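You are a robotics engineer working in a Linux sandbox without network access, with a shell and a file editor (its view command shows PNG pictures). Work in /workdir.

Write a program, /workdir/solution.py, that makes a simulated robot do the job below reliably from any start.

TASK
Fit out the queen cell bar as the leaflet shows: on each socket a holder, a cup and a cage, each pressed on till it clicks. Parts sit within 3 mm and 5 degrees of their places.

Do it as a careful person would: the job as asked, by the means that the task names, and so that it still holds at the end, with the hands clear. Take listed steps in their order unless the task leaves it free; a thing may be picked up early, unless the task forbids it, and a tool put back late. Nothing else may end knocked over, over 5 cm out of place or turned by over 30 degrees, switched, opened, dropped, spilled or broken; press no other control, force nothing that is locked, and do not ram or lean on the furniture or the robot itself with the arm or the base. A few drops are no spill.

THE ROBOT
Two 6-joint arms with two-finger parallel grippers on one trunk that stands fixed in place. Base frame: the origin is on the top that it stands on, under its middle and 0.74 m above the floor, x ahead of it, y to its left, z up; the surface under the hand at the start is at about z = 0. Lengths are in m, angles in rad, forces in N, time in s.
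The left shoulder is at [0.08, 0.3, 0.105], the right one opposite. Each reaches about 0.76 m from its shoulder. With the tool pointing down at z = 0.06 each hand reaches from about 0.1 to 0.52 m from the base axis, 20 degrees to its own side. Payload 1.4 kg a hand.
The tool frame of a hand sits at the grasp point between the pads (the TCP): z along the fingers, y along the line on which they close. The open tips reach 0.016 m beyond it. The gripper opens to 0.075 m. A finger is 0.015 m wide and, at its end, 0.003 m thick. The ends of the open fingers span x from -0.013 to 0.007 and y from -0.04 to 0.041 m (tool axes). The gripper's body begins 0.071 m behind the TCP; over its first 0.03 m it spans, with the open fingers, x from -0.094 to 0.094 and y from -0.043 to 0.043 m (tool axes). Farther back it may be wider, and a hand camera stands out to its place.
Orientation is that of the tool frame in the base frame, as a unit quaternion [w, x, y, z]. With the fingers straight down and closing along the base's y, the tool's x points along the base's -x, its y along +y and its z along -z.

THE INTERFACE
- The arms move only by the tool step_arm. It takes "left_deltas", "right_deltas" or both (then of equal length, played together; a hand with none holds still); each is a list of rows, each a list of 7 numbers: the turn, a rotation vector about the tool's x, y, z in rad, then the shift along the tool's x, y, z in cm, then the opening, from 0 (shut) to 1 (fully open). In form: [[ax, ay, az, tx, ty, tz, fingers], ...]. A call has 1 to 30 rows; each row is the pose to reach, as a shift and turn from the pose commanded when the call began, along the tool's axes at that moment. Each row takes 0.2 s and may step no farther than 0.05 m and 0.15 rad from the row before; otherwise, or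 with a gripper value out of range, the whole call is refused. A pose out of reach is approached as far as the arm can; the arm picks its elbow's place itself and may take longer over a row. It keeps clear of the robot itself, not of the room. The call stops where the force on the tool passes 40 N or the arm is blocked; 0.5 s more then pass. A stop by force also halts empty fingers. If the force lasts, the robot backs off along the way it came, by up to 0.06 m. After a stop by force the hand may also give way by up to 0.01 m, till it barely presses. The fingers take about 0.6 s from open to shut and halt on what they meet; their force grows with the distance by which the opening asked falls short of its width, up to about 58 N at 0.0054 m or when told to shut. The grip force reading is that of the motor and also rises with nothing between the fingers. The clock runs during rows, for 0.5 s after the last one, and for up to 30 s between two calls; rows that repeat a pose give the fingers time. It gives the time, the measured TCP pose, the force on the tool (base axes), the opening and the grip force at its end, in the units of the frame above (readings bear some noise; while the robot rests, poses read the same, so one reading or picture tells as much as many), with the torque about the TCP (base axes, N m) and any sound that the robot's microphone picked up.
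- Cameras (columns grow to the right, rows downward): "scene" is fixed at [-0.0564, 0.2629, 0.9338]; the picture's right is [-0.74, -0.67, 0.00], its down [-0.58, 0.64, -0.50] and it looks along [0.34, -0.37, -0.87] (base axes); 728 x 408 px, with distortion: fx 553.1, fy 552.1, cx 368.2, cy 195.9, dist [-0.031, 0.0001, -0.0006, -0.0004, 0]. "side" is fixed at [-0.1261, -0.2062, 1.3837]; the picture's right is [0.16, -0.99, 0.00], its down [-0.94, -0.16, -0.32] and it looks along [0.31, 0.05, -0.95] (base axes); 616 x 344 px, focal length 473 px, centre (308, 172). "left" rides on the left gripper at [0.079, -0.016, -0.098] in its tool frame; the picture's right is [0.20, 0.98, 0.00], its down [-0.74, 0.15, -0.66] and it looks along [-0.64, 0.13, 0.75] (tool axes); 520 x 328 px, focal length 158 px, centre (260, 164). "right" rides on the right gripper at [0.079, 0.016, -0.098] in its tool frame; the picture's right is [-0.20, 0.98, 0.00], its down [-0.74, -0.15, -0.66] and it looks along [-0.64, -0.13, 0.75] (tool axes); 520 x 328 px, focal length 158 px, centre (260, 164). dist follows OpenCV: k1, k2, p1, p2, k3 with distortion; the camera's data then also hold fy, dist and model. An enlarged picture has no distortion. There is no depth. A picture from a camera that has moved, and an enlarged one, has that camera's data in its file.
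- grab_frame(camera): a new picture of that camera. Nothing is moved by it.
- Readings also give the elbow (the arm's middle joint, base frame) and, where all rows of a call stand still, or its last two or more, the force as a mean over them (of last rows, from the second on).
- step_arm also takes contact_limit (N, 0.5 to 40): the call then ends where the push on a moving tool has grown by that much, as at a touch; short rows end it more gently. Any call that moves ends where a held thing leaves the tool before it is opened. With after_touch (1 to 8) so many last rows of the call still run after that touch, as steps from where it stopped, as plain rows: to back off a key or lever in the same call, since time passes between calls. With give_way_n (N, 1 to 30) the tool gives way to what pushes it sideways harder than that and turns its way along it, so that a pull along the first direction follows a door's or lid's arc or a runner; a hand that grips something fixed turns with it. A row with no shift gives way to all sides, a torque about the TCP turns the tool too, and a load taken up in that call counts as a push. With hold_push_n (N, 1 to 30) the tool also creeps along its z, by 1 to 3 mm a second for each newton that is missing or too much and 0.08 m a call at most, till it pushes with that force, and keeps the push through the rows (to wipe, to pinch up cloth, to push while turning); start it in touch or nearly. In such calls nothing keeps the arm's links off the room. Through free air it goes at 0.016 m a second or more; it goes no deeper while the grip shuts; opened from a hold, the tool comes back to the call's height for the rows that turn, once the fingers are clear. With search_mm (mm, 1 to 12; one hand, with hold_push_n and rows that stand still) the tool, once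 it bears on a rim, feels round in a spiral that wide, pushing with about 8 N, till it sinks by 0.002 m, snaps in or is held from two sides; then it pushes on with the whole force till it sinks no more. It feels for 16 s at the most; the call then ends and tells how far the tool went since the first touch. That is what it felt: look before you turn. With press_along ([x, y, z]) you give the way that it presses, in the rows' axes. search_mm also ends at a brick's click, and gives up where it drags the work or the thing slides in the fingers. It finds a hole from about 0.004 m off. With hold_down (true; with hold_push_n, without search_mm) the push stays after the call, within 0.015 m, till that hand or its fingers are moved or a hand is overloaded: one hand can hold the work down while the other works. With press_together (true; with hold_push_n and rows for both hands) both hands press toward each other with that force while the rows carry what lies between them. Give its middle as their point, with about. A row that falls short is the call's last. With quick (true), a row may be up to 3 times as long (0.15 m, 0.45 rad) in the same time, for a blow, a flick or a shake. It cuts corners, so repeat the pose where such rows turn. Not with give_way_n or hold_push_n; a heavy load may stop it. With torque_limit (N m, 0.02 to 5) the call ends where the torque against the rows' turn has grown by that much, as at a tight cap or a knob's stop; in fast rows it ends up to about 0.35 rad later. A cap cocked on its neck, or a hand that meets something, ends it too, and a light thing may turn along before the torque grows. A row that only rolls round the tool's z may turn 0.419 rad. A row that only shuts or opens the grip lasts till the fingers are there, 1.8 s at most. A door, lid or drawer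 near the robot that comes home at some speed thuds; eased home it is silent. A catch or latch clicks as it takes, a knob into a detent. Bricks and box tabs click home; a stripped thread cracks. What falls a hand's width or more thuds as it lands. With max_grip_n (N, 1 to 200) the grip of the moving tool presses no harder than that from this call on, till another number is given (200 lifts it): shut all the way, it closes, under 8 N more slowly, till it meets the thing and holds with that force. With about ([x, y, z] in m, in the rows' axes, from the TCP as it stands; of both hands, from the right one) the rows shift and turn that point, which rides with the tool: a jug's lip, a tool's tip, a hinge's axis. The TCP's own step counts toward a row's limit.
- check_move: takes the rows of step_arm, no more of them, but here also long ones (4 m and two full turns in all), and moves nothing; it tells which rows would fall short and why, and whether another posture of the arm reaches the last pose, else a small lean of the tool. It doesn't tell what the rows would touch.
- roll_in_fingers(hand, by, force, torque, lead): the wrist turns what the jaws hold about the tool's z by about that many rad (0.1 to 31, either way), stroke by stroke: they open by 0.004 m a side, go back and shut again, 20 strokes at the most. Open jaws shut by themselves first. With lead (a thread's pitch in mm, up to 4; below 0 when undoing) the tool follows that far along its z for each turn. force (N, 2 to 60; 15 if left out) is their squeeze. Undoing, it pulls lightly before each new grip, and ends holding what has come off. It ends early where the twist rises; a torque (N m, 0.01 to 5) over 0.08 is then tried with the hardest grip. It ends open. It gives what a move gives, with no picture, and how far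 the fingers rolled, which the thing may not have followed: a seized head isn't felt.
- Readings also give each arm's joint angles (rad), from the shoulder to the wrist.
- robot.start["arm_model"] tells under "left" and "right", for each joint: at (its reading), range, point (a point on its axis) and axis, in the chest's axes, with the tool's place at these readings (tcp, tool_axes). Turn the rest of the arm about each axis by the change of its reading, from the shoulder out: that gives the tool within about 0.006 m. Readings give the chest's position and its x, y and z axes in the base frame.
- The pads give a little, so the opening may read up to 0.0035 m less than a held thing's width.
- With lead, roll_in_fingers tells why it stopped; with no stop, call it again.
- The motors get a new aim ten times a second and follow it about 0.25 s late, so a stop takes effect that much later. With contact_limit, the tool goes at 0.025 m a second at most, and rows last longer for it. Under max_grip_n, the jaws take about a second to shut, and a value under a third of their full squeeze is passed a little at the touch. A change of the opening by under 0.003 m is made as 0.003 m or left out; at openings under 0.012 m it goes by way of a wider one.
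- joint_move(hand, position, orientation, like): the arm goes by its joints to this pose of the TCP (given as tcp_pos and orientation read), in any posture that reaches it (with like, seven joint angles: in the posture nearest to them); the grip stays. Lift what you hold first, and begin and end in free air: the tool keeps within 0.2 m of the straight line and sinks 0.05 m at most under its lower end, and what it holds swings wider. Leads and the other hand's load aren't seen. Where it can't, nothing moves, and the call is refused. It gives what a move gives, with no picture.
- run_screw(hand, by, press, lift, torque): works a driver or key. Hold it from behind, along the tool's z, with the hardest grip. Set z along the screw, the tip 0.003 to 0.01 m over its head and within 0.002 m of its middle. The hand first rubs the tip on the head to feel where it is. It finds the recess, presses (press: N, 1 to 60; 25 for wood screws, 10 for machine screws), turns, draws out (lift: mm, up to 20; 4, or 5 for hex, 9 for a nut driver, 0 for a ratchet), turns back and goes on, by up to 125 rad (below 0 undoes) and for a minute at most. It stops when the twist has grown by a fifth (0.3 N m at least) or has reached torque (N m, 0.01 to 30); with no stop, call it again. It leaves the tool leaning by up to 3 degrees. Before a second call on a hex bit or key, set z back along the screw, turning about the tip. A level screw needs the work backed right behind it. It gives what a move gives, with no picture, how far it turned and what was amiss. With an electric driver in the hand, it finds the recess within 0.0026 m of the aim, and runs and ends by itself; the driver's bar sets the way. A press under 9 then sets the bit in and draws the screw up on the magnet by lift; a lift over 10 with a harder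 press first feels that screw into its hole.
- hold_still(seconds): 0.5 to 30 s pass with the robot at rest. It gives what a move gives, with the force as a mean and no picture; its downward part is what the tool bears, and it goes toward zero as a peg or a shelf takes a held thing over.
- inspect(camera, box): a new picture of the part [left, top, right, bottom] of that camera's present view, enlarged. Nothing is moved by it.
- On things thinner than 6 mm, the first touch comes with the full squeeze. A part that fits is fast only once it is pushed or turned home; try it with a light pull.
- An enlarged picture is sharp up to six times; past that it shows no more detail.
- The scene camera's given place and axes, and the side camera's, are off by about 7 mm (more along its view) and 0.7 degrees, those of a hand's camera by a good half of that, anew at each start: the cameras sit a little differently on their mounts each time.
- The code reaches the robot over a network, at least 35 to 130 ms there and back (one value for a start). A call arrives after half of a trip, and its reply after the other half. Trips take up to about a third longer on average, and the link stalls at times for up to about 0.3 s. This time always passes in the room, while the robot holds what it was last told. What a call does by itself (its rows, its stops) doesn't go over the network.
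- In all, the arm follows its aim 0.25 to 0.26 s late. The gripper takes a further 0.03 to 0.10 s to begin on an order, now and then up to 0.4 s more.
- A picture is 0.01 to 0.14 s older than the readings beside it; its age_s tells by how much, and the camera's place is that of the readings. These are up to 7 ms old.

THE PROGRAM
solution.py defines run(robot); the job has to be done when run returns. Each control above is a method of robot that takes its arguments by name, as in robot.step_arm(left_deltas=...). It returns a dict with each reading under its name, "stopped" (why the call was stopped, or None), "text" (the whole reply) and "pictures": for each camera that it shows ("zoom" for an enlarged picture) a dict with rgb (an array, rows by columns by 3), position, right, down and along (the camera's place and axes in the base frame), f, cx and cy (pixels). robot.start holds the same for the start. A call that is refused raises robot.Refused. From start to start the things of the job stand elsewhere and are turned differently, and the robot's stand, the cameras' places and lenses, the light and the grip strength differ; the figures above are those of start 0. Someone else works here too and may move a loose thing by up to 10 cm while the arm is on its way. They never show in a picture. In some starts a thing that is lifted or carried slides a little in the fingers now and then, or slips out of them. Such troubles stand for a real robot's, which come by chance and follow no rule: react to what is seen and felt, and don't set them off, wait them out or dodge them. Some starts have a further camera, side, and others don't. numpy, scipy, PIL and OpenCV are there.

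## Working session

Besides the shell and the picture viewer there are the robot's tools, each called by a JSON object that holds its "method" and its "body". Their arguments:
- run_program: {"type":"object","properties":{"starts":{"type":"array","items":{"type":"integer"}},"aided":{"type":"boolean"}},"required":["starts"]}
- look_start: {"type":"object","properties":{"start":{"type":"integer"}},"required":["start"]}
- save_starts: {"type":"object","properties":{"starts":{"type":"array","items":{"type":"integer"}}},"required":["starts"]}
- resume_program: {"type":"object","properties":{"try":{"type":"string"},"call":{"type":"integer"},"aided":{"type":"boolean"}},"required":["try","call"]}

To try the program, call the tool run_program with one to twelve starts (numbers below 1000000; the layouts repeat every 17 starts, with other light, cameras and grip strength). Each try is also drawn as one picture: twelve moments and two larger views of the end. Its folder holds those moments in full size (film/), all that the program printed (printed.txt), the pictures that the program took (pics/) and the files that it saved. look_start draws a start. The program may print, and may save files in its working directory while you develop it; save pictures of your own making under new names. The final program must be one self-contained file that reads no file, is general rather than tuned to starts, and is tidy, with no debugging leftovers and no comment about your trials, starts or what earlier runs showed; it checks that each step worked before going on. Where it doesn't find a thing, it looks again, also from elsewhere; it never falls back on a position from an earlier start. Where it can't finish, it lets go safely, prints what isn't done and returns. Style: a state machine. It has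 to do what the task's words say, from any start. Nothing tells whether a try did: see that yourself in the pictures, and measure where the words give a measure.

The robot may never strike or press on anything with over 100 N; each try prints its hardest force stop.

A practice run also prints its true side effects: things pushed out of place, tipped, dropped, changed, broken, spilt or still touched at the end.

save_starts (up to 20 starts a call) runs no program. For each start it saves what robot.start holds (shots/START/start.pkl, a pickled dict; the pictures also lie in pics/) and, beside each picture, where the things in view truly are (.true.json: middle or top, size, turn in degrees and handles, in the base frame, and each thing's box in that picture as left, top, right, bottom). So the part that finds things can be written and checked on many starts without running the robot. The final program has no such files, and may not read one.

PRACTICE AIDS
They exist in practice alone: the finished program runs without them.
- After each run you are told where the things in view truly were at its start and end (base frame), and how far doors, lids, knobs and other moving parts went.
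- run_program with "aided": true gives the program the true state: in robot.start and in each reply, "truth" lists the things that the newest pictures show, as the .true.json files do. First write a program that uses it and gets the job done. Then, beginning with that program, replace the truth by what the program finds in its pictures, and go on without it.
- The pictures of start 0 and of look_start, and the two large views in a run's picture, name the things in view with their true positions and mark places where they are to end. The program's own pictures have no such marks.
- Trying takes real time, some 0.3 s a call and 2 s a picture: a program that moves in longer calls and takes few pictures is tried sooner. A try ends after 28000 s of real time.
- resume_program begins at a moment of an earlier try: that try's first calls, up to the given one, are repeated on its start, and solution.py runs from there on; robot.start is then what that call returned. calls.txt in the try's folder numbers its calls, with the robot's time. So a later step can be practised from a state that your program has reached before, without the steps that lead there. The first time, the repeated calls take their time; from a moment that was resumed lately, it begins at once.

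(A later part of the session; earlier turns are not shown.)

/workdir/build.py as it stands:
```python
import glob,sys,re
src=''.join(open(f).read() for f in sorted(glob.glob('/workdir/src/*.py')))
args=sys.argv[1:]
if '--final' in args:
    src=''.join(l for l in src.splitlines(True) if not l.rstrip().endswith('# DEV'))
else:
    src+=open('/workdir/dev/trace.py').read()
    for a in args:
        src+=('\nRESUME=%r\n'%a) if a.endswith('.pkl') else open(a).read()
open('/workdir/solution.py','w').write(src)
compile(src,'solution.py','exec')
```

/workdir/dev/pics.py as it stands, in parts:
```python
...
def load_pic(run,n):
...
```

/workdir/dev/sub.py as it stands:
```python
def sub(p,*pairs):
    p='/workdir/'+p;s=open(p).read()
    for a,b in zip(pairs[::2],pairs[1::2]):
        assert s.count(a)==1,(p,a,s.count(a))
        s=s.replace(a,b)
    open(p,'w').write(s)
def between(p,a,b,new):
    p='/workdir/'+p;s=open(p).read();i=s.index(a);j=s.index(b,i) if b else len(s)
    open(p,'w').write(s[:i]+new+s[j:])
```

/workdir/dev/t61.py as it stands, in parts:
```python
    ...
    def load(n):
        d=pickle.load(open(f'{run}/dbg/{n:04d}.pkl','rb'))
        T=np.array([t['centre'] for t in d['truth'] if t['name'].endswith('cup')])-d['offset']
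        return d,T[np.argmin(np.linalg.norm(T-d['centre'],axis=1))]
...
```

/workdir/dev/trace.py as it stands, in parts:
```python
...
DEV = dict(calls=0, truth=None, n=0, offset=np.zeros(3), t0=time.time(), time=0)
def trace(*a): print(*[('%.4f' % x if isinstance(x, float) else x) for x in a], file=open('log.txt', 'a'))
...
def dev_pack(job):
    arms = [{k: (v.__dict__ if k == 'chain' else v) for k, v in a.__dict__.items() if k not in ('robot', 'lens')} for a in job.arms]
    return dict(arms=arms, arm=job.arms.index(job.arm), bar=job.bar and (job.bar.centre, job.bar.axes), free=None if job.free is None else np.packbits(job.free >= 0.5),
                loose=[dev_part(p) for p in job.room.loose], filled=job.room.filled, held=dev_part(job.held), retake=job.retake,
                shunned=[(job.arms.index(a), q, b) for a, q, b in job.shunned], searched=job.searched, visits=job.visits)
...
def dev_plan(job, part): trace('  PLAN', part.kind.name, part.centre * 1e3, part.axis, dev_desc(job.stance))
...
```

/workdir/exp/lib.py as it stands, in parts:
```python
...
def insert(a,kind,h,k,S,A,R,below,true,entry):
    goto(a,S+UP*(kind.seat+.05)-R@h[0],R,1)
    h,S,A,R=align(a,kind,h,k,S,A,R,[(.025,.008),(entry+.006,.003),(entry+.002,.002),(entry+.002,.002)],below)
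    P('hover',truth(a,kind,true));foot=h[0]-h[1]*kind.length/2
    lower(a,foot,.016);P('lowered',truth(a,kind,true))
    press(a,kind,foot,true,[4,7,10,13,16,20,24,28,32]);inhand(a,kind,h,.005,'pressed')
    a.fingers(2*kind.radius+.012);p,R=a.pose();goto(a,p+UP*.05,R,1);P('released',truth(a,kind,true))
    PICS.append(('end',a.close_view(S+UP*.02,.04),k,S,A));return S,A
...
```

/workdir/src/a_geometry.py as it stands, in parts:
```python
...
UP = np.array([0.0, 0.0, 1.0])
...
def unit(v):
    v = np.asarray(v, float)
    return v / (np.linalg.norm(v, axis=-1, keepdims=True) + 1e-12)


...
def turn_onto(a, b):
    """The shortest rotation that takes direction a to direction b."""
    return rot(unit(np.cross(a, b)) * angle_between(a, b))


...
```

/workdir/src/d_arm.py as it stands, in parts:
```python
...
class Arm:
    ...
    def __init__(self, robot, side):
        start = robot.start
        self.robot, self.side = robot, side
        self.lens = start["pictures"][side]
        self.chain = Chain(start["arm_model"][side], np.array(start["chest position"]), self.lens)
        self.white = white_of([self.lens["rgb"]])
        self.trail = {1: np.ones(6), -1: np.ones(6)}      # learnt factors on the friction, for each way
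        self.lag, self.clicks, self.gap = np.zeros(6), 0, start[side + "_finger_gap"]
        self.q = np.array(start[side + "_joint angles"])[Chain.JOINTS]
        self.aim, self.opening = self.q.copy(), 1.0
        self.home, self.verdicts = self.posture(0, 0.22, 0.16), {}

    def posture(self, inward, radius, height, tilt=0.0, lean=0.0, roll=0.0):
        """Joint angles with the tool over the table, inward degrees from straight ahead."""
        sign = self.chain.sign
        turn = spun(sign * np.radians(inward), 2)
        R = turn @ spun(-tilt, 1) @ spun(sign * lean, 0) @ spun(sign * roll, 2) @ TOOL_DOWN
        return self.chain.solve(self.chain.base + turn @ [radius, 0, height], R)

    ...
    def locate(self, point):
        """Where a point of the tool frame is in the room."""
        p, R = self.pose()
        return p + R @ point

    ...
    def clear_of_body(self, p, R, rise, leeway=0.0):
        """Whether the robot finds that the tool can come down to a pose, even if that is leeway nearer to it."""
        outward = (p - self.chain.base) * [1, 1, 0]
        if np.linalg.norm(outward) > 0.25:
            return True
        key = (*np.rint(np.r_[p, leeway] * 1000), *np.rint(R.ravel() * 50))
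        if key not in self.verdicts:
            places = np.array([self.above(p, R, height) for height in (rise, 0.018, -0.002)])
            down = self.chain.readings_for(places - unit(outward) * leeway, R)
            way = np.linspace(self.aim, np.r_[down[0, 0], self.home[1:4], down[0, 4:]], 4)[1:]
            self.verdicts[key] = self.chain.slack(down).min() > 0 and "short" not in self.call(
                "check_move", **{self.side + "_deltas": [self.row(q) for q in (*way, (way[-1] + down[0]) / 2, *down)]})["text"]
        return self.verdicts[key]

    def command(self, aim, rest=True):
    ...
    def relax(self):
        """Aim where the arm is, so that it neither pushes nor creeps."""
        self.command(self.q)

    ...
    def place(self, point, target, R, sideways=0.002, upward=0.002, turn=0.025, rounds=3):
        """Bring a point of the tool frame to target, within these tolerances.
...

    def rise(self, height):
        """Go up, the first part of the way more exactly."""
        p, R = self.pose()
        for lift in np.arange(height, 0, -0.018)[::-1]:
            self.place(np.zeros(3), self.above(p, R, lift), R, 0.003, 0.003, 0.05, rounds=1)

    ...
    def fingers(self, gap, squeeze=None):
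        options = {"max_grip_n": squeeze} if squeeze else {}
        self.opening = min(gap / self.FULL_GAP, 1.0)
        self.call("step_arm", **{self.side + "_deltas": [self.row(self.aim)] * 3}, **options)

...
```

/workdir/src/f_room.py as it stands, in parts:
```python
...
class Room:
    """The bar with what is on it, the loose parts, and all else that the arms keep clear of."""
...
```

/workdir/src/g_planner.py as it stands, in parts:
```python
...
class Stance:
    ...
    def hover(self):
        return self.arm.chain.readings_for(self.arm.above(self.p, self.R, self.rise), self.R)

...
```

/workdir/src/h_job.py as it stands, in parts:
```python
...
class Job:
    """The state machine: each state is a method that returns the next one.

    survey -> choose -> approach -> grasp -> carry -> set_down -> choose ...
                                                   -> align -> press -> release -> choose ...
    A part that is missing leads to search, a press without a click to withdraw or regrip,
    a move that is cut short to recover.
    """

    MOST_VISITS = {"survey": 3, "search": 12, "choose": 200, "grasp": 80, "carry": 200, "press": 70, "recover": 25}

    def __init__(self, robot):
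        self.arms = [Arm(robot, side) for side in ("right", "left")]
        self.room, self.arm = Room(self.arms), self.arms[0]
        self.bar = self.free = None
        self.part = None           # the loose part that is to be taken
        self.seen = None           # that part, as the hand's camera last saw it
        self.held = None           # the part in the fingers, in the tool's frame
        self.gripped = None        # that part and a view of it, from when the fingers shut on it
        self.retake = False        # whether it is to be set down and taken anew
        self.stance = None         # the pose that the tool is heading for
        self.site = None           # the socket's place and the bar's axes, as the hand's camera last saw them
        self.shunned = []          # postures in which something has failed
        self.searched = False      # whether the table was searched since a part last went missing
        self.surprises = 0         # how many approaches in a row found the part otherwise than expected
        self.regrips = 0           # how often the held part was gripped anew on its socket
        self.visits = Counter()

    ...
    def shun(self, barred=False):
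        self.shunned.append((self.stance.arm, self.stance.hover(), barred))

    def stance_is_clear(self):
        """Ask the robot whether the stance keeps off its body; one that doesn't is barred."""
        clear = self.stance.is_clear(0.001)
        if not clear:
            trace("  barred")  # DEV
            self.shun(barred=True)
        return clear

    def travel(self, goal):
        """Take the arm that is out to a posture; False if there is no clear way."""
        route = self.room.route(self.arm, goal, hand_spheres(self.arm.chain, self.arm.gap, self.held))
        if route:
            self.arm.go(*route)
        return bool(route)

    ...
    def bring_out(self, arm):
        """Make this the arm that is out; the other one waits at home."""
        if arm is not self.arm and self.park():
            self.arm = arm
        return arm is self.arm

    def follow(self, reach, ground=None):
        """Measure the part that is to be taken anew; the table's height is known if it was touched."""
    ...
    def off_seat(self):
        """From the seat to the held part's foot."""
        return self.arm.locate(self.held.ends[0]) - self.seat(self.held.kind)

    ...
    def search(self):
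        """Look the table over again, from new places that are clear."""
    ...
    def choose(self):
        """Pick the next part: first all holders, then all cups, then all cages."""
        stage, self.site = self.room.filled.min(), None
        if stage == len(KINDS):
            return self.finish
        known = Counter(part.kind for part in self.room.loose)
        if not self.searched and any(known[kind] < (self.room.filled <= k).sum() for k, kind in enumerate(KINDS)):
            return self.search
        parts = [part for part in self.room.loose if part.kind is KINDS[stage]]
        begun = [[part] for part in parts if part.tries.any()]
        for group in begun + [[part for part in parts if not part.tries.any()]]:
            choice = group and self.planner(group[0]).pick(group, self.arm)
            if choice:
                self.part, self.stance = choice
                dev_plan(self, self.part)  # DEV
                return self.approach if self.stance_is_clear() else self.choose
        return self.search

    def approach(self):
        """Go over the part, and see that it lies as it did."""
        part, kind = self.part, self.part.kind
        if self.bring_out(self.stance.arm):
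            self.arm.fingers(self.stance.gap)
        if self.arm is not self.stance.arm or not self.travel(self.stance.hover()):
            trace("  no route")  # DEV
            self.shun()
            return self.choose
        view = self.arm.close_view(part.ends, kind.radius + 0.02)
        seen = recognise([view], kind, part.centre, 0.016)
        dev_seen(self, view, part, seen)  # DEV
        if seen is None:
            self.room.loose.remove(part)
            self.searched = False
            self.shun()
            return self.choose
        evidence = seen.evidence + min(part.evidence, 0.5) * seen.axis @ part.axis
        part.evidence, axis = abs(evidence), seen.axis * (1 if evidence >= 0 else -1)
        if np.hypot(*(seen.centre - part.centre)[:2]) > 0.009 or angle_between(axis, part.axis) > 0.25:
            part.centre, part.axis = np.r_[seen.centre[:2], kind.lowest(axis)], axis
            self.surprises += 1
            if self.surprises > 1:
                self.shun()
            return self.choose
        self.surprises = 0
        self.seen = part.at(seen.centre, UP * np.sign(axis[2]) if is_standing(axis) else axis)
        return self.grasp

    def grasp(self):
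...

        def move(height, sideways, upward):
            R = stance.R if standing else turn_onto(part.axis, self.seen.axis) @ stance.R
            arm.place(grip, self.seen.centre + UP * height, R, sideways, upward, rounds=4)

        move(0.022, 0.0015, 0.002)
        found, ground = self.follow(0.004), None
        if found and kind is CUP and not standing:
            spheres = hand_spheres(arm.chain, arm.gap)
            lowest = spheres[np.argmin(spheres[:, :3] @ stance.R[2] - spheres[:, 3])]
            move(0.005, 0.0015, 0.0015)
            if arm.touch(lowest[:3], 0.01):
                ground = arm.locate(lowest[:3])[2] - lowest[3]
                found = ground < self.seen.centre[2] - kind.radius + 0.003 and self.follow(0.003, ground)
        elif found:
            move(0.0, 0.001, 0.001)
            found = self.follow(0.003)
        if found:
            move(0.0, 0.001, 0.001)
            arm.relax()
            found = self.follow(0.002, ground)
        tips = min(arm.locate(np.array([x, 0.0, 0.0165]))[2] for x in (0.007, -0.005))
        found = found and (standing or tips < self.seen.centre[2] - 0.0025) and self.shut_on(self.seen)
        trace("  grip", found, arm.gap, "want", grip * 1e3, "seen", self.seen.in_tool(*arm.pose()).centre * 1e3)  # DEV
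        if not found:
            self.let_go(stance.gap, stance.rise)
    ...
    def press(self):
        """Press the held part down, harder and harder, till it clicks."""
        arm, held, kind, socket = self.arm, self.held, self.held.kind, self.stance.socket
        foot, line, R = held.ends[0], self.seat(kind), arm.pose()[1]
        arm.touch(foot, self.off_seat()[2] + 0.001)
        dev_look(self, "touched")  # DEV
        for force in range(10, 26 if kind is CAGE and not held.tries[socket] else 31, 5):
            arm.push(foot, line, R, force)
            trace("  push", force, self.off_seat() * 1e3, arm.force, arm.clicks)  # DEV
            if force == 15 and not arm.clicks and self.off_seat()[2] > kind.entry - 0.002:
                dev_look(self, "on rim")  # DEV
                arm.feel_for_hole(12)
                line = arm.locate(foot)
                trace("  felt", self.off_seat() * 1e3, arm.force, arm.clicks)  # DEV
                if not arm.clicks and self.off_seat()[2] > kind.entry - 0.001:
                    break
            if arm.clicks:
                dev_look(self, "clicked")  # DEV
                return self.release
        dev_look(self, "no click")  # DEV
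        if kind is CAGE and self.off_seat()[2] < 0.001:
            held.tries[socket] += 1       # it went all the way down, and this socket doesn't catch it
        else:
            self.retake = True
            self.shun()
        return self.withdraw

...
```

```bash
cd /workdir/dev; cat > t68.py <<'EOF'
from pics import *
import re
np.set_printoptions(precision=1,suppress=True,linewidth=250)
rows=[]
for run in sorted(glob.glob('/workdir/runs/02[4-6]_*')+glob.glob('/workdir/runs/033_*')):
    L=open(run+'/log.txt').read().splitlines()
    for i,l in enumerate(L):
        if not l.startswith('[grasp]'): continue
        F=[x for x in L[i+1:i+5] if x.startswith('  follow')]
        if len(F)<2: continue
        n=[int(re.search(r'#(\d+)',x).group(1)) for x in F]
        if not os.path.exists(f'{run}/dbg/{n[0]:04d}.pkl'): continue
        d0,d1=[pickle.load(open(f'{run}/dbg/{k:04d}.pkl','rb')) for k in n[:2]]
        if abs(d0['axes'][2,2])<.8: continue
        v,_=load_pic(run,n[0]);dq=d1['view']['q']-d0['view']['q']
        radial=unit((v.tcp-v.chain.base)*[1,1,0]);sup=float(re.search(r'sup (\S+)',F[1]).group(1))
        rows.append((d0['shape'],abs(dq[3]),abs(radial@v.tool[:,1]),sup,np.linalg.norm((d1['centre']-d0['centre'])[:2])*1e3,run[-11:],n[0]))
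for k in ('cup','holder','cage'):
    R=[r for r in rows if r[0]==k];print(k,len(R),'wrist step pct',np.percentile([r[1] for r in R],[10,50,90,100])*1e3)
    for r in sorted(R,key=lambda r:-r[1]*r[2])[:12]: print('   dq %.3f radial.y %.2f sup %.2f moved %.1f'%r[1:5],r[5:])
    print('  low support:',[('%.3f %.2f %.2f'%r[1:4],r[5:]) for r in R if r[3]<.5])
EOF
python3 t68.py
```

```text
Traceback (most recent call last):
  File "/workdir/dev/t68.py", line 6, in <module>
    L=open(run+'/log.txt').read().splitlines()
      ~~~~^^^^^^^^^^^^^^^^
FileNotFoundError: [Errno 2] No such file or directory: '/workdir/runs/025_start3/log.txt'
```

```bash
cd /workdir/dev; sed -i "s|^    L=open(run+'/log.txt')|    if not os.path.exists(run+'/log.txt'): continue\n    L=open(run+'/log.txt')|; s/^import re/import re,os/" t68.py; python3 t68.py
```

```text
cup 114 wrist step pct [ 76.5  87.3 103.5 110.3]
   dq 0.110 radial.y 1.00 sup 0.09 moved 1.2 ('033_start16', 76)
   dq 0.107 radial.y 0.99 sup 0.93 moved 0.2 ('/024_start3', 250)
   dq 0.106 radial.y 0.99 sup 0.87 moved 0.4 ('/024_start3', 265)
   dq 0.106 radial.y 0.98 sup 0.82 moved 0.4 ('/024_start3', 208)
   dq 0.104 radial.y 0.98 sup 0.87 moved 1.7 ('/024_start6', 170)
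   dq 0.103 radial.y 0.99 sup 0.91 moved 0.2 ('/024_start3', 225)
   dq 0.101 radial.y 1.00 sup 0.82 moved 0.9 ('/024_start1', 123)
   dq 0.105 radial.y 0.94 sup 0.74 moved 1.5 ('/024_start8', 211)
   dq 0.103 radial.y 0.96 sup 0.72 moved 2.3 ('/024_start2', 123)
   dq 0.099 radial.y 1.00 sup 0.88 moved 0.9 ('026_start12', 125)
   dq 0.101 radial.y 0.97 sup 0.15 moved 3.2 ('033_start11', 140)
   dq 0.108 radial.y 0.91 sup 0.80 moved 0.3 ('/026_start3', 139)
  low support: [('0.096 0.95 0.16', ('/024_start6', 129)), ('0.081 0.94 0.07', ('/026_start0', 116)), ('0.101 0.97 0.15', ('033_start11', 140)), ('0.110 1.00 0.09', ('033_start16', 76))]
holder 121 wrist step pct [ 73.1  85.7 100.2 115.6]
   dq 0.109 radial.y 0.99 sup 0.59 moved 0.6 ('/024_start3', 80)
   dq 0.106 radial.y 0.99 sup 0.55 moved 0.3 ('/024_start3', 85)
   dq 0.108 radial.y 0.95 sup 0.63 moved 3.0 ('033_start29', 64)
   dq 0.116 radial.y 0.89 sup 0.63 moved 0.5 ('/026_start0', 59)
   dq 0.105 radial.y 0.94 sup 0.71 moved 0.8 ('033_start22', 60)
   dq 0.100 radial.y 0.97 sup 0.73 moved 0.6 ('/024_start3', 15)
   dq 0.100 radial.y 0.97 sup 0.72 moved 1.2 ('033_start13', 61)
   dq 0.097 radial.y 0.99 sup 0.74 moved 0.1 ('/026_start7', 2)
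   dq 0.104 radial.y 0.92 sup 0.64 moved 0.5 ('026_start10', 53)
   dq 0.098 radial.y 0.97 sup 0.74 moved 1.3 ('/024_start1', 54)
   dq 0.096 radial.y 0.97 sup 0.74 moved 0.3 ('/026_start3', 15)
   dq 0.095 radial.y 0.99 sup 0.72 moved 1.4 ('033_start15', 3)
  low support: []
cage 106 wrist step pct [ 76.1  84.4  90.6 120.4]
   dq 0.114 radial.y 0.99 sup 0.87 moved 0.7 ('/024_start3', 577)
   dq 0.106 radial.y 0.99 sup 0.98 moved 0.4 ('/026_start3', 320)
   dq 0.097 radial.y 0.96 sup 1.00 moved 1.1 ('033_start13', 572)
   dq 0.093 radial.y 1.00 sup 0.87 moved 0.5 ('/024_start3', 388)
   dq 0.096 radial.y 0.95 sup 1.00 moved 0.6 ('/026_start3', 352)
   dq 0.090 radial.y 1.00 sup 0.97 moved 0.7 ('/024_start3', 382)
   dq 0.094 radial.y 0.94 sup 0.97 moved 1.1 ('/024_start8', 271)
   dq 0.091 radial.y 0.97 sup 0.98 moved 1.0 ('/026_start3', 214)
   dq 0.120 radial.y 0.72 sup 0.95 moved 2.1 ('/024_start3', 481)
   dq 0.089 radial.y 0.98 sup 0.75 moved 0.1 ('033_start14', 301)
   dq 0.088 radial.y 0.98 sup 1.00 moved 1.0 ('/024_start2', 413)
   dq 0.088 radial.y 0.98 sup 0.97 moved 0.1 ('/026_start3', 262)
  low support: []
```

```bash
cd /workdir/dev; cat > t69.py <<'EOF'
import glob,os,re,sys
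from collections import Counter
C=Counter()
for run in sorted(sum([glob.glob('/workdir/runs/%s_*'%a) for a in sys.argv[1:]],[])):
    if not os.path.exists(run+'/log.txt'): continue
    L=open(run+'/log.txt').read().splitlines()
    for i,l in enumerate(L):
        if not l.startswith('[set_down]'): continue
        kind=[x for x in L[:i] if 'PLAN' in x][-1].split()[1]
        j=next((j for j in range(i,len(L)) if re.match(r'  (seen|UNSEEN)',L[j])),None)
        if j is None: continue
        plan=[x for x in L[:j] if 'PLAN' in x][-1]
        if not re.search(r'\[-?0\. +-?0\. +-?1\.\]',plan): continue
        t=int(re.search(r'turned (\d+)',L[j]).group(1));bad='UNSEEN' in L[j] or t>30
        C[kind,bad]+=1
        if bad: print(run[-11:],[x for x in L[:i] if 'PLAN' in x][-1][7:],'|',L[i+1],'|',L[j][:14],L[j].split('TRUE')[-1])
print(C)
EOF
python3 t69.py 024 026 033
```

```text
/024_start3 cage [ 6.78  0.   31.87] [-0.26 -0.   -0.96] r p[ 223. -230.   66.] b300 t15 l0 g35 c15.5 sNone |   touch [ 0.   -3.33 -6.33 -7.54 -7.54] [1.8, 0.4, 9.6] |   UNSEEN #399  -est [ 76.18  70.64 -21.  ] tilt 90
/024_start3 cage [ 5.04  0.   -0.8 ] [ 0.47  0.   -0.88] r p[ 224. -204.   30.] b120 t-28 l0 g35 c25.5 sNone |   touch [ 0.   -2.12 -5.77 -8.22 -8.69 -8.98] [1.1, -2.1, 8.2] |   UNSEEN #581  -est [-88.43  25.33  38.  ] tilt 0
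033_start13 cup [ 0.02 -0.   14.89] [ 0.7  -0.   -0.71] l p[ 312. -110.   19.] b225 t-38 l0 g24 c3.5 sNone |   touch [ 0.   -3.07 -4.31 -7.5  -7.99 -7.6 ] [0.7, 0.6, 4.6] |   seen #140 [  -est [-2.93 -1.13  2.52] tilt 180
033_start22 cup [ 3.44 -0.   13.85] [ 0.72  0.   -0.7 ] l p[ 312. -106.   17.] b240 t-38 l0 g24 c3.6 sNone |   touch [ 0.   -1.97 -5.14 -6.31 -6.  ] [0.0, 1.8, 4.4] |   seen #105 [  -est [-2.09 -0.87  1.92] tilt 180
Counter({('cup', False): 112, ('cage', False): 105, ('holder', False): 21, ('cage', True): 2, ('cup', True): 2})
```

```bash
cd /workdir/dev; cat > t70.py <<'EOF'
import glob,os,re,sys,numpy as np
from collections import defaultdict
np.set_printoptions(precision=1,suppress=True,linewidth=200)
D=defaultdict(list);F=defaultdict(list)
for run in sorted(sum([glob.glob('/workdir/runs/%s_*'%a) for a in sys.argv[1:]],[])):
    if not os.path.exists(run+'/log.txt'): continue
    L=open(run+'/log.txt').read().splitlines()
    for i,l in enumerate(L):
        if not l.startswith('[press]'): continue
        kind=[x for x in L[:i] if 'PLAN' in x][-1].split()[1]
        j=next(j for j in range(i+1,len(L)) if L[j].startswith('['))
        P=[(int(x.split()[1]),np.array(re.search(r'\[(.*?)\]',x).group(1).split(),float)) for x in L[i:j] if x.startswith('  push')]
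        if not P: continue
        rim=any('on rim' in x for x in L[i:j]);out=L[j].split(']')[0][1:]
        lat=max(np.hypot(*p[:2]) for _,p in P)
        D[kind,out,rim].append((lat,P[-1][1][2]));F[kind,out,rim].append(P[-1][0])
        if rim or lat>4: print(run[-11:],i,kind,out,rim,[(f,p) for f,p in P])
for k in sorted(D): a=np.array(D[k]);print(k,len(a),'lateral',np.percentile(a[:,0],[50,90,100]),'z',np.percentile(a[:,1],[0,50,100]),np.unique(F[k],return_counts=True))
EOF
python3 t70.py 024 026 033 | sed 's/array//g' | cut -c1-230
```

```text
/024_start3 423 cup withdraw True [(10, ([-1.7,  0.8,  5.5])), (15, ([-2.6, -0.1,  4. ]))]
/024_start3 828 cage withdraw False [(10, ([-0.3, -1.4, -0.1])), (15, ([-0.8, -1.4, -0.9])), (20, ([-0.9, -1.7, -1.6])), (25, ([-1.3, -4.1, -3.8]))]
/024_start3 1280 cage withdraw False [(10, ([ 0.5, -1.8, -0.4])), (15, ([ 0.5, -1.8, -0.4])), (20, ([ 0.3, -2.1, -0.8])), (25, ([-0.9, -4.1, -3.2])), (30, ([-1.3, -4.7, -4.8]))]
/024_start3 1412 cage release False [(10, ([ 1.8, -2.3, -1.5])), (15, ([ 2.6, -3.1, -3.3]))]
/024_start8 287 cup withdraw True [(10, ([ 1.9, -1.5,  6.1])), (15, ([ 2. , -2. ,  5.8]))]
/026_start0 616 cage release True [(10, ([-0. ,  0.3,  4.6])), (15, ([0.2, 0.3, 4. ])), (20, ([ 1.5, -1.4, -1.1]))]
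026_start12 929 cage withdraw False [(10, ([-2. , -0.2, -0.4])), (15, ([-2.6, -0.3, -1. ])), (20, ([-3.6, -2.1, -4.4])), (25, ([-4.1, -2.1, -5.7]))]
026_start12 956 cage withdraw False [(10, ([-1.5, -0.4, -0.6])), (15, ([-1.8, -0.1, -1. ])), (20, ([-2.8, -1.3, -2.8])), (25, ([-4.3, -2.6, -5.4]))]
026_start12 1069 cage withdraw False [(10, ([-1.8,  0.3, -0.7])), (15, ([-2.3,  0.4, -1. ])), (20, ([-3.3, -1.2, -4.2])), (25, ([-4.3, -3. , -6.1]))]
026_start12 1108 cage withdraw False [(10, ([-0.8, -1. , -1.3])), (15, ([-1.5, -1. , -1.8])), (20, ([-2.7, -2.4, -4.3])), (25, ([-3.4, -3. , -6.1]))]
/026_start9 89 holder release False [(10, ([0.6, 4.3, 1.5])), (15, ([ 0. ,  3.4, -2.2]))]
/026_start9 321 cup withdraw False [(10, ([0.4, 2.4, 3.9])), (15, ([0.4, 2.7, 2. ])), (20, ([0.2, 4.5, 0.1])), (25, ([-0.5,  5. , -3.3])), (30, ([-0.1,  5.9, -8. ]))]
/026_start9 565 cup withdraw False [(10, ([-0.8,  2.1,  3. ])), (15, ([-1.6,  1.6,  2.3])), (20, ([-1.6,  2. ,  0.8])), (25, ([-1.7,  3.1, -1.5])), (30, ([-1.4,  4.6, -8.9]))]
/026_start9 618 cup withdraw True [(10, ([-1.5, -0.3,  4.3])), (15, ([-1.9,  0.2,  3.3])), (20, ([-0.9,  0.7, -0.9])), (25, ([-1.3,  2.3, -2.6])), (30, ([ -3.1,   6.4, -11.6]))]
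033_start13 657 cage withdraw True [(10, ([-1.3, -1.8,  4.3])), (15, ([-1.1, -1.6,  3.8])), (20, ([-7. , -1.9, -0.8])), (25, ([-7.3, -1.7, -2.9]))]
033_start13 693 cage withdraw False [(10, ([-0.2, -2.1,  0.4])), (15, ([-0.9, -1.3, -0. ])), (20, ([-2.5, -3.1, -2.1])), (25, ([-2.1, -4. , -5.6]))]
033_start13 732 cage withdraw False [(10, ([-2.2, -0.2, -5.1])), (15, ([-1.9, -0.6, -5.8])), (20, ([-3.7, -2.3, -9.6])), (25, ([ -3.1,  -2. , -10.9]))]
033_start13 877 cage withdraw False [(10, ([ 2.8, -0.9, -5.4])), (15, ([ 3.7, -0.9, -5.7])), (20, ([ 4.2, -0.8, -6. ])), (25, ([ 4. , -0.7, -6.8]))]
033_start14 494 cup withdraw True [(10, ([ 1.5, -1. ,  6.4])), (15, ([ 1.7, -0.6,  5.8]))]
033_start14 711 cage withdraw False [(10, ([-1.7, -0.2, -0.7])), (15, ([-2.6,  0. , -1.3])), (20, ([-3.1, -1.1, -3.5])), (25, ([-4.1, -2.1, -6.6]))]
033_start14 855 cage release False [(10, ([-2.5, -0. , -1.1])), (15, ([-2.7,  0.3, -1.6])), (20, ([-4.1,  0.1, -3.9]))]
033_start15 693 cage withdraw False [(10, ([ 1.5, -2.6, -1.3])), (15, ([ 1.1, -1.9, -1.8])), (20, ([ 0.4, -4.2, -4.9])), (25, ([ 0.3, -4.8, -7. ]))]
033_start15 817 cage withdraw True [(10, ([0.3, 0.3, 4.6])), (15, ([ 0.1, -0.3,  4.1]))]
('cage', 'release', False) 87 lateral [1.2 2.2 4.1] z [-3.9 -0.9  0.3] (([15, 20, 25]), ([27, 59,  1]))
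('cage', 'release', True) 1 lateral [2.1 2.1 2.1] z [-1.1 -1.1 -1.1] (([20]), ([1]))
('cage', 'withdraw', False) 91 lateral [2.4 4.3 5.3] z [-10.9  -3.8  -2.2] (([25, 30]), ([83,  8]))
('cage', 'withdraw', True) 2 lateral [4.  6.8 7.5] z [-2.9  0.6  4.1] (([15, 25]), ([1, 1]))
('cup', 'recover', False) 1 lateral [1.6 1.6 1.6] z [0.2 0.2 0.2] (([20]), ([1]))
('cup', 'release', False) 97 lateral [1.2 2.3 3.9] z [-4.6 -0.8  1.4] (([15, 20]), ([67, 30]))
('cup', 'withdraw', False) 4 lateral [4.2 5.6 5.9] z [-8.9 -5.7  1.9] (([30]), ([4]))
('cup', 'withdraw', True) 4 lateral [2.7 5.9 7.2] z [-11.6   4.9   5.8] (([15, 30]), ([3, 1]))
('holder', 'release', False) 100 lateral [1.  2.4 4.3] z [-4.4 -0.3  1.4] (([10, 15, 20]), ([ 3, 78, 19]))
```

```bash
cd /workdir; grep -h -A1 "  felt" runs/0[23]*/log.txt | grep -v "^--" | cut -c1-110 | paste - - | cut -c1-170; cat > /tmp/ed.py <<'EOF'
import sys; sys.path.insert(0,'dev')
from sub import *
sub('src/d_arm.py',
'''        self.home, self.verdicts = self.posture(0, 0.22, 0.16), {}
''','''        self.home, self.other, self.verdicts = self.posture(0, 0.22, 0.16), None, {}
''',
'''        """Whether the robot finds that the tool can come down to a pose, even if that is leeway nearer to it."""
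''','''        """Whether the robot finds that the tool can come down to a pose, even if that is leeway nearer to it.

        It isn't asked while the other arm is out, as that arm will have made way by then.
        """
''',
"        if key not in self.verdicts:\n","        if key not in self.verdicts and np.abs(self.other.q - self.other.home).max() < 0.1:\n",
"        return self.verdicts[key]\n","        return self.verdicts.get(key, True)\n",
'''    def rise(self, height):
''','''    def sink(self, point, target, R, sideways, upward):
        """Like place, but down in short steps, as the tool swings out in the course of a long one."""
        for height in np.arange(0.008, self.locate(point)[2] - target[2] - 0.003, 0.008)[::-1]:
            self.place(point, target + UP * height, R, 0.002, 0.002, rounds=1)
        self.place(point, target, R, sideways, upward, rounds=4)

    def rise(self, height):
''')
sub('src/h_job.py',
'''        self.room, self.arm = Room(self.arms), self.arms[0]
''','''        self.arms[0].other, self.arms[1].other = self.arms[::-1]
        self.room, self.arm = Room(self.arms), self.arms[0]
''',
'"choose": 200','"choose": 400',
'''            if choice:
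                self.part, self.stance = choice
                dev_plan(self, self.part)  # DEV
                return self.approach if self.stance_is_clear() else self.choose
        return self.search
''','''            if choice:
                break
        else:
            return self.search
        self.part, self.stance = choice
        dev_plan(self, self.part)  # DEV
        if self.stance.arm is self.arm:
            return self.approach if self.stance_is_clear() else self.choose
        if not self.bring_out(self.stance.arm):
            trace("  no route")  # DEV
            self.shun()
        return self.choose
''',
'''        if self.bring_out(self.stance.arm):
            self.arm.fingers(self.stance.gap)
        if self.arm is not self.stance.arm or not self.travel(self.stance.hover()):
''','''        self.arm.fingers(self.stance.gap)
        if not self.travel(self.stance.hover()):
''',
'''        def move(height, sideways, upward):
            R = stance.R if standing else turn_onto(part.axis, self.seen.axis) @ stance.R
            arm.place(grip, self.seen.centre + UP * height, R, sideways, upward, rounds=4)

        move(0.022, 0.0015, 0.002)
''','''        def over_part(height):
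            R = stance.R if standing else turn_onto(part.axis, self.seen.axis) @ stance.R
            return grip, self.seen.centre + UP * height, R

        arm.place(*over_part(stance.rise - 0.023), 0.0015, 0.002, rounds=4)
''',
"            move(0.005, 0.0015, 0.0015)\n","            arm.sink(*over_part(0.005), 0.0015, 0.0015)\n",
"""            move(0.0, 0.001, 0.001)
            found = self.follow(0.003)
""","""            arm.sink(*over_part(0.0), 0.001, 0.001)
            found = self.follow(0.003)
""",
"""            move(0.0, 0.001, 0.001)
            arm.relax()
""","""            arm.sink(*over_part(0.0), 0.001, 0.001)
            arm.relax()
""",
"self.off_seat()[2] > kind.entry - 0.001:","self.off_seat()[2] > kind.entry - 0.002:")
sub('dev/trace.py',"if k not in ('robot', 'lens')","if k not in ('robot', 'lens', 'other')")
EOF
python3 /tmp/ed.py; python3 build.py; sed -n 1,60p dev/t10.py
```

```text
  felt [ 2.44  0.93 -1.18] [-3.8, -1.0, 10.5] 0	  push 20 [-0.35 -0.49 -5.02] [-3.4, 0.3, 19.5] 0
  felt [0.65 1.7  4.22] [-4.7, -3.8, 12.6] 0	  site #160 sup 0.99 n 136 [ 135.62 -170.82   23.49] [-0.31  1.69 -0.09]
  felt [ 2.04 -2.62  5.42] [-4.8, 3.1, 9.1] 0	  site #130 sup 1.00 n 123 [238.19  79.51  22.87] [-0.46 -0.16 -0.42]
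  felt [ 2.21 -1.68  0.84] [3.0, 1.2, 11.8] 0	  * joint_move heard: snap None 
  felt [ 0.04 -2.83  3.25] [1.3, -4.4, 13.5] 0	  push 20 [-0.87  0.71 -0.91] [0.1, 0.0, 19.7] 0
  felt [-0.98 -0.12  3.91] [-2.9, -2.1, 10.6] 0	  push 20 [-6.97 -1.95 -0.81] [-0.5, 0.7, 16.3] 0
  felt [ 1.48 -4.65  6.91] [-3.7, 4.1, 8.0] 0	  site #219 sup 0.99 n 100 [185.69 -92.52  22.91] [ 0.41  0.07 -0.03]
  felt [4.01 1.05 4.28] [-2.7, 0.4, 12.8] 0	  site #331 sup 1.00 n 112 [183.76 -21.01  23.46] [-0.69  2.07  0.12]
from common import *
V='-v' in sys.argv
for s in [int(a) for a in sys.argv[1:] if a!='-v']:
    room=load_room(s);active=room.arms[0];n=0;t0=time.time();worst=0;tr=0
    for kind in KINDS:
        while any(p.kind is kind for p in room.loose) and (room.filled==KINDS.index(kind)).any() and n<60:
            t=time.time();P=Planner(room,kind,[],np.zeros(5));r=P.pick([p for p in room.loose if p.kind is kind],active);n+=1
            if r is None: print(s,'NO PLAN',kind.name,[(p.centre*1e3,p.axis) for p in room.loose if p.kind is kind],room.filled);break
            part,st=r;t1=time.time()
            if st.arm is not active:
                if room.route(active,active.home,hand_spheres(active.chain,.03)) is None: print('no way home')
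                active.q=active.home
            active=st.arm;r1=room.route(active,st.hover(),hand_spheres(active.chain,st.gap));active.q=st.hover()
            held=part.in_tool(st.p,st.R).between_pads();room.loose.remove(part);pt=Planner(room,kind,[],np.zeros(5)).put(active,held);t2=time.time()
            r2=room.route(active,pt.hover(),hand_spheres(active.chain,.02,held));active.q=pt.hover();tr+=time.time()-t2
            if V or r1 is None or r2 is None or st.cost>3 or (pt.socket is not None and pt.cost>2): print(' ',kind.name,desc(st),'->',desc(pt),r1 and len(r1),r2 and len(r2),'t%.1f %.1f %.1f'%(t1-t,t2-t1,time.time()-t2))
            if pt.socket is None:
                ax=pt.R@held.axis;c=pt.p+pt.R@held.centre;ax=UP if ax[2]>.8 else unit(ax*[1,1,0]);room.loose.append(Part(kind,np.r_[c[:2],kind.lowest(ax)],ax,1.))
            else: room.filled[pt.socket]+=1;active.q=pt.hover()
    print(s,'ops',n,room.filled,'t %.0f route %.0f'%(time.time()-t0,tr))
```

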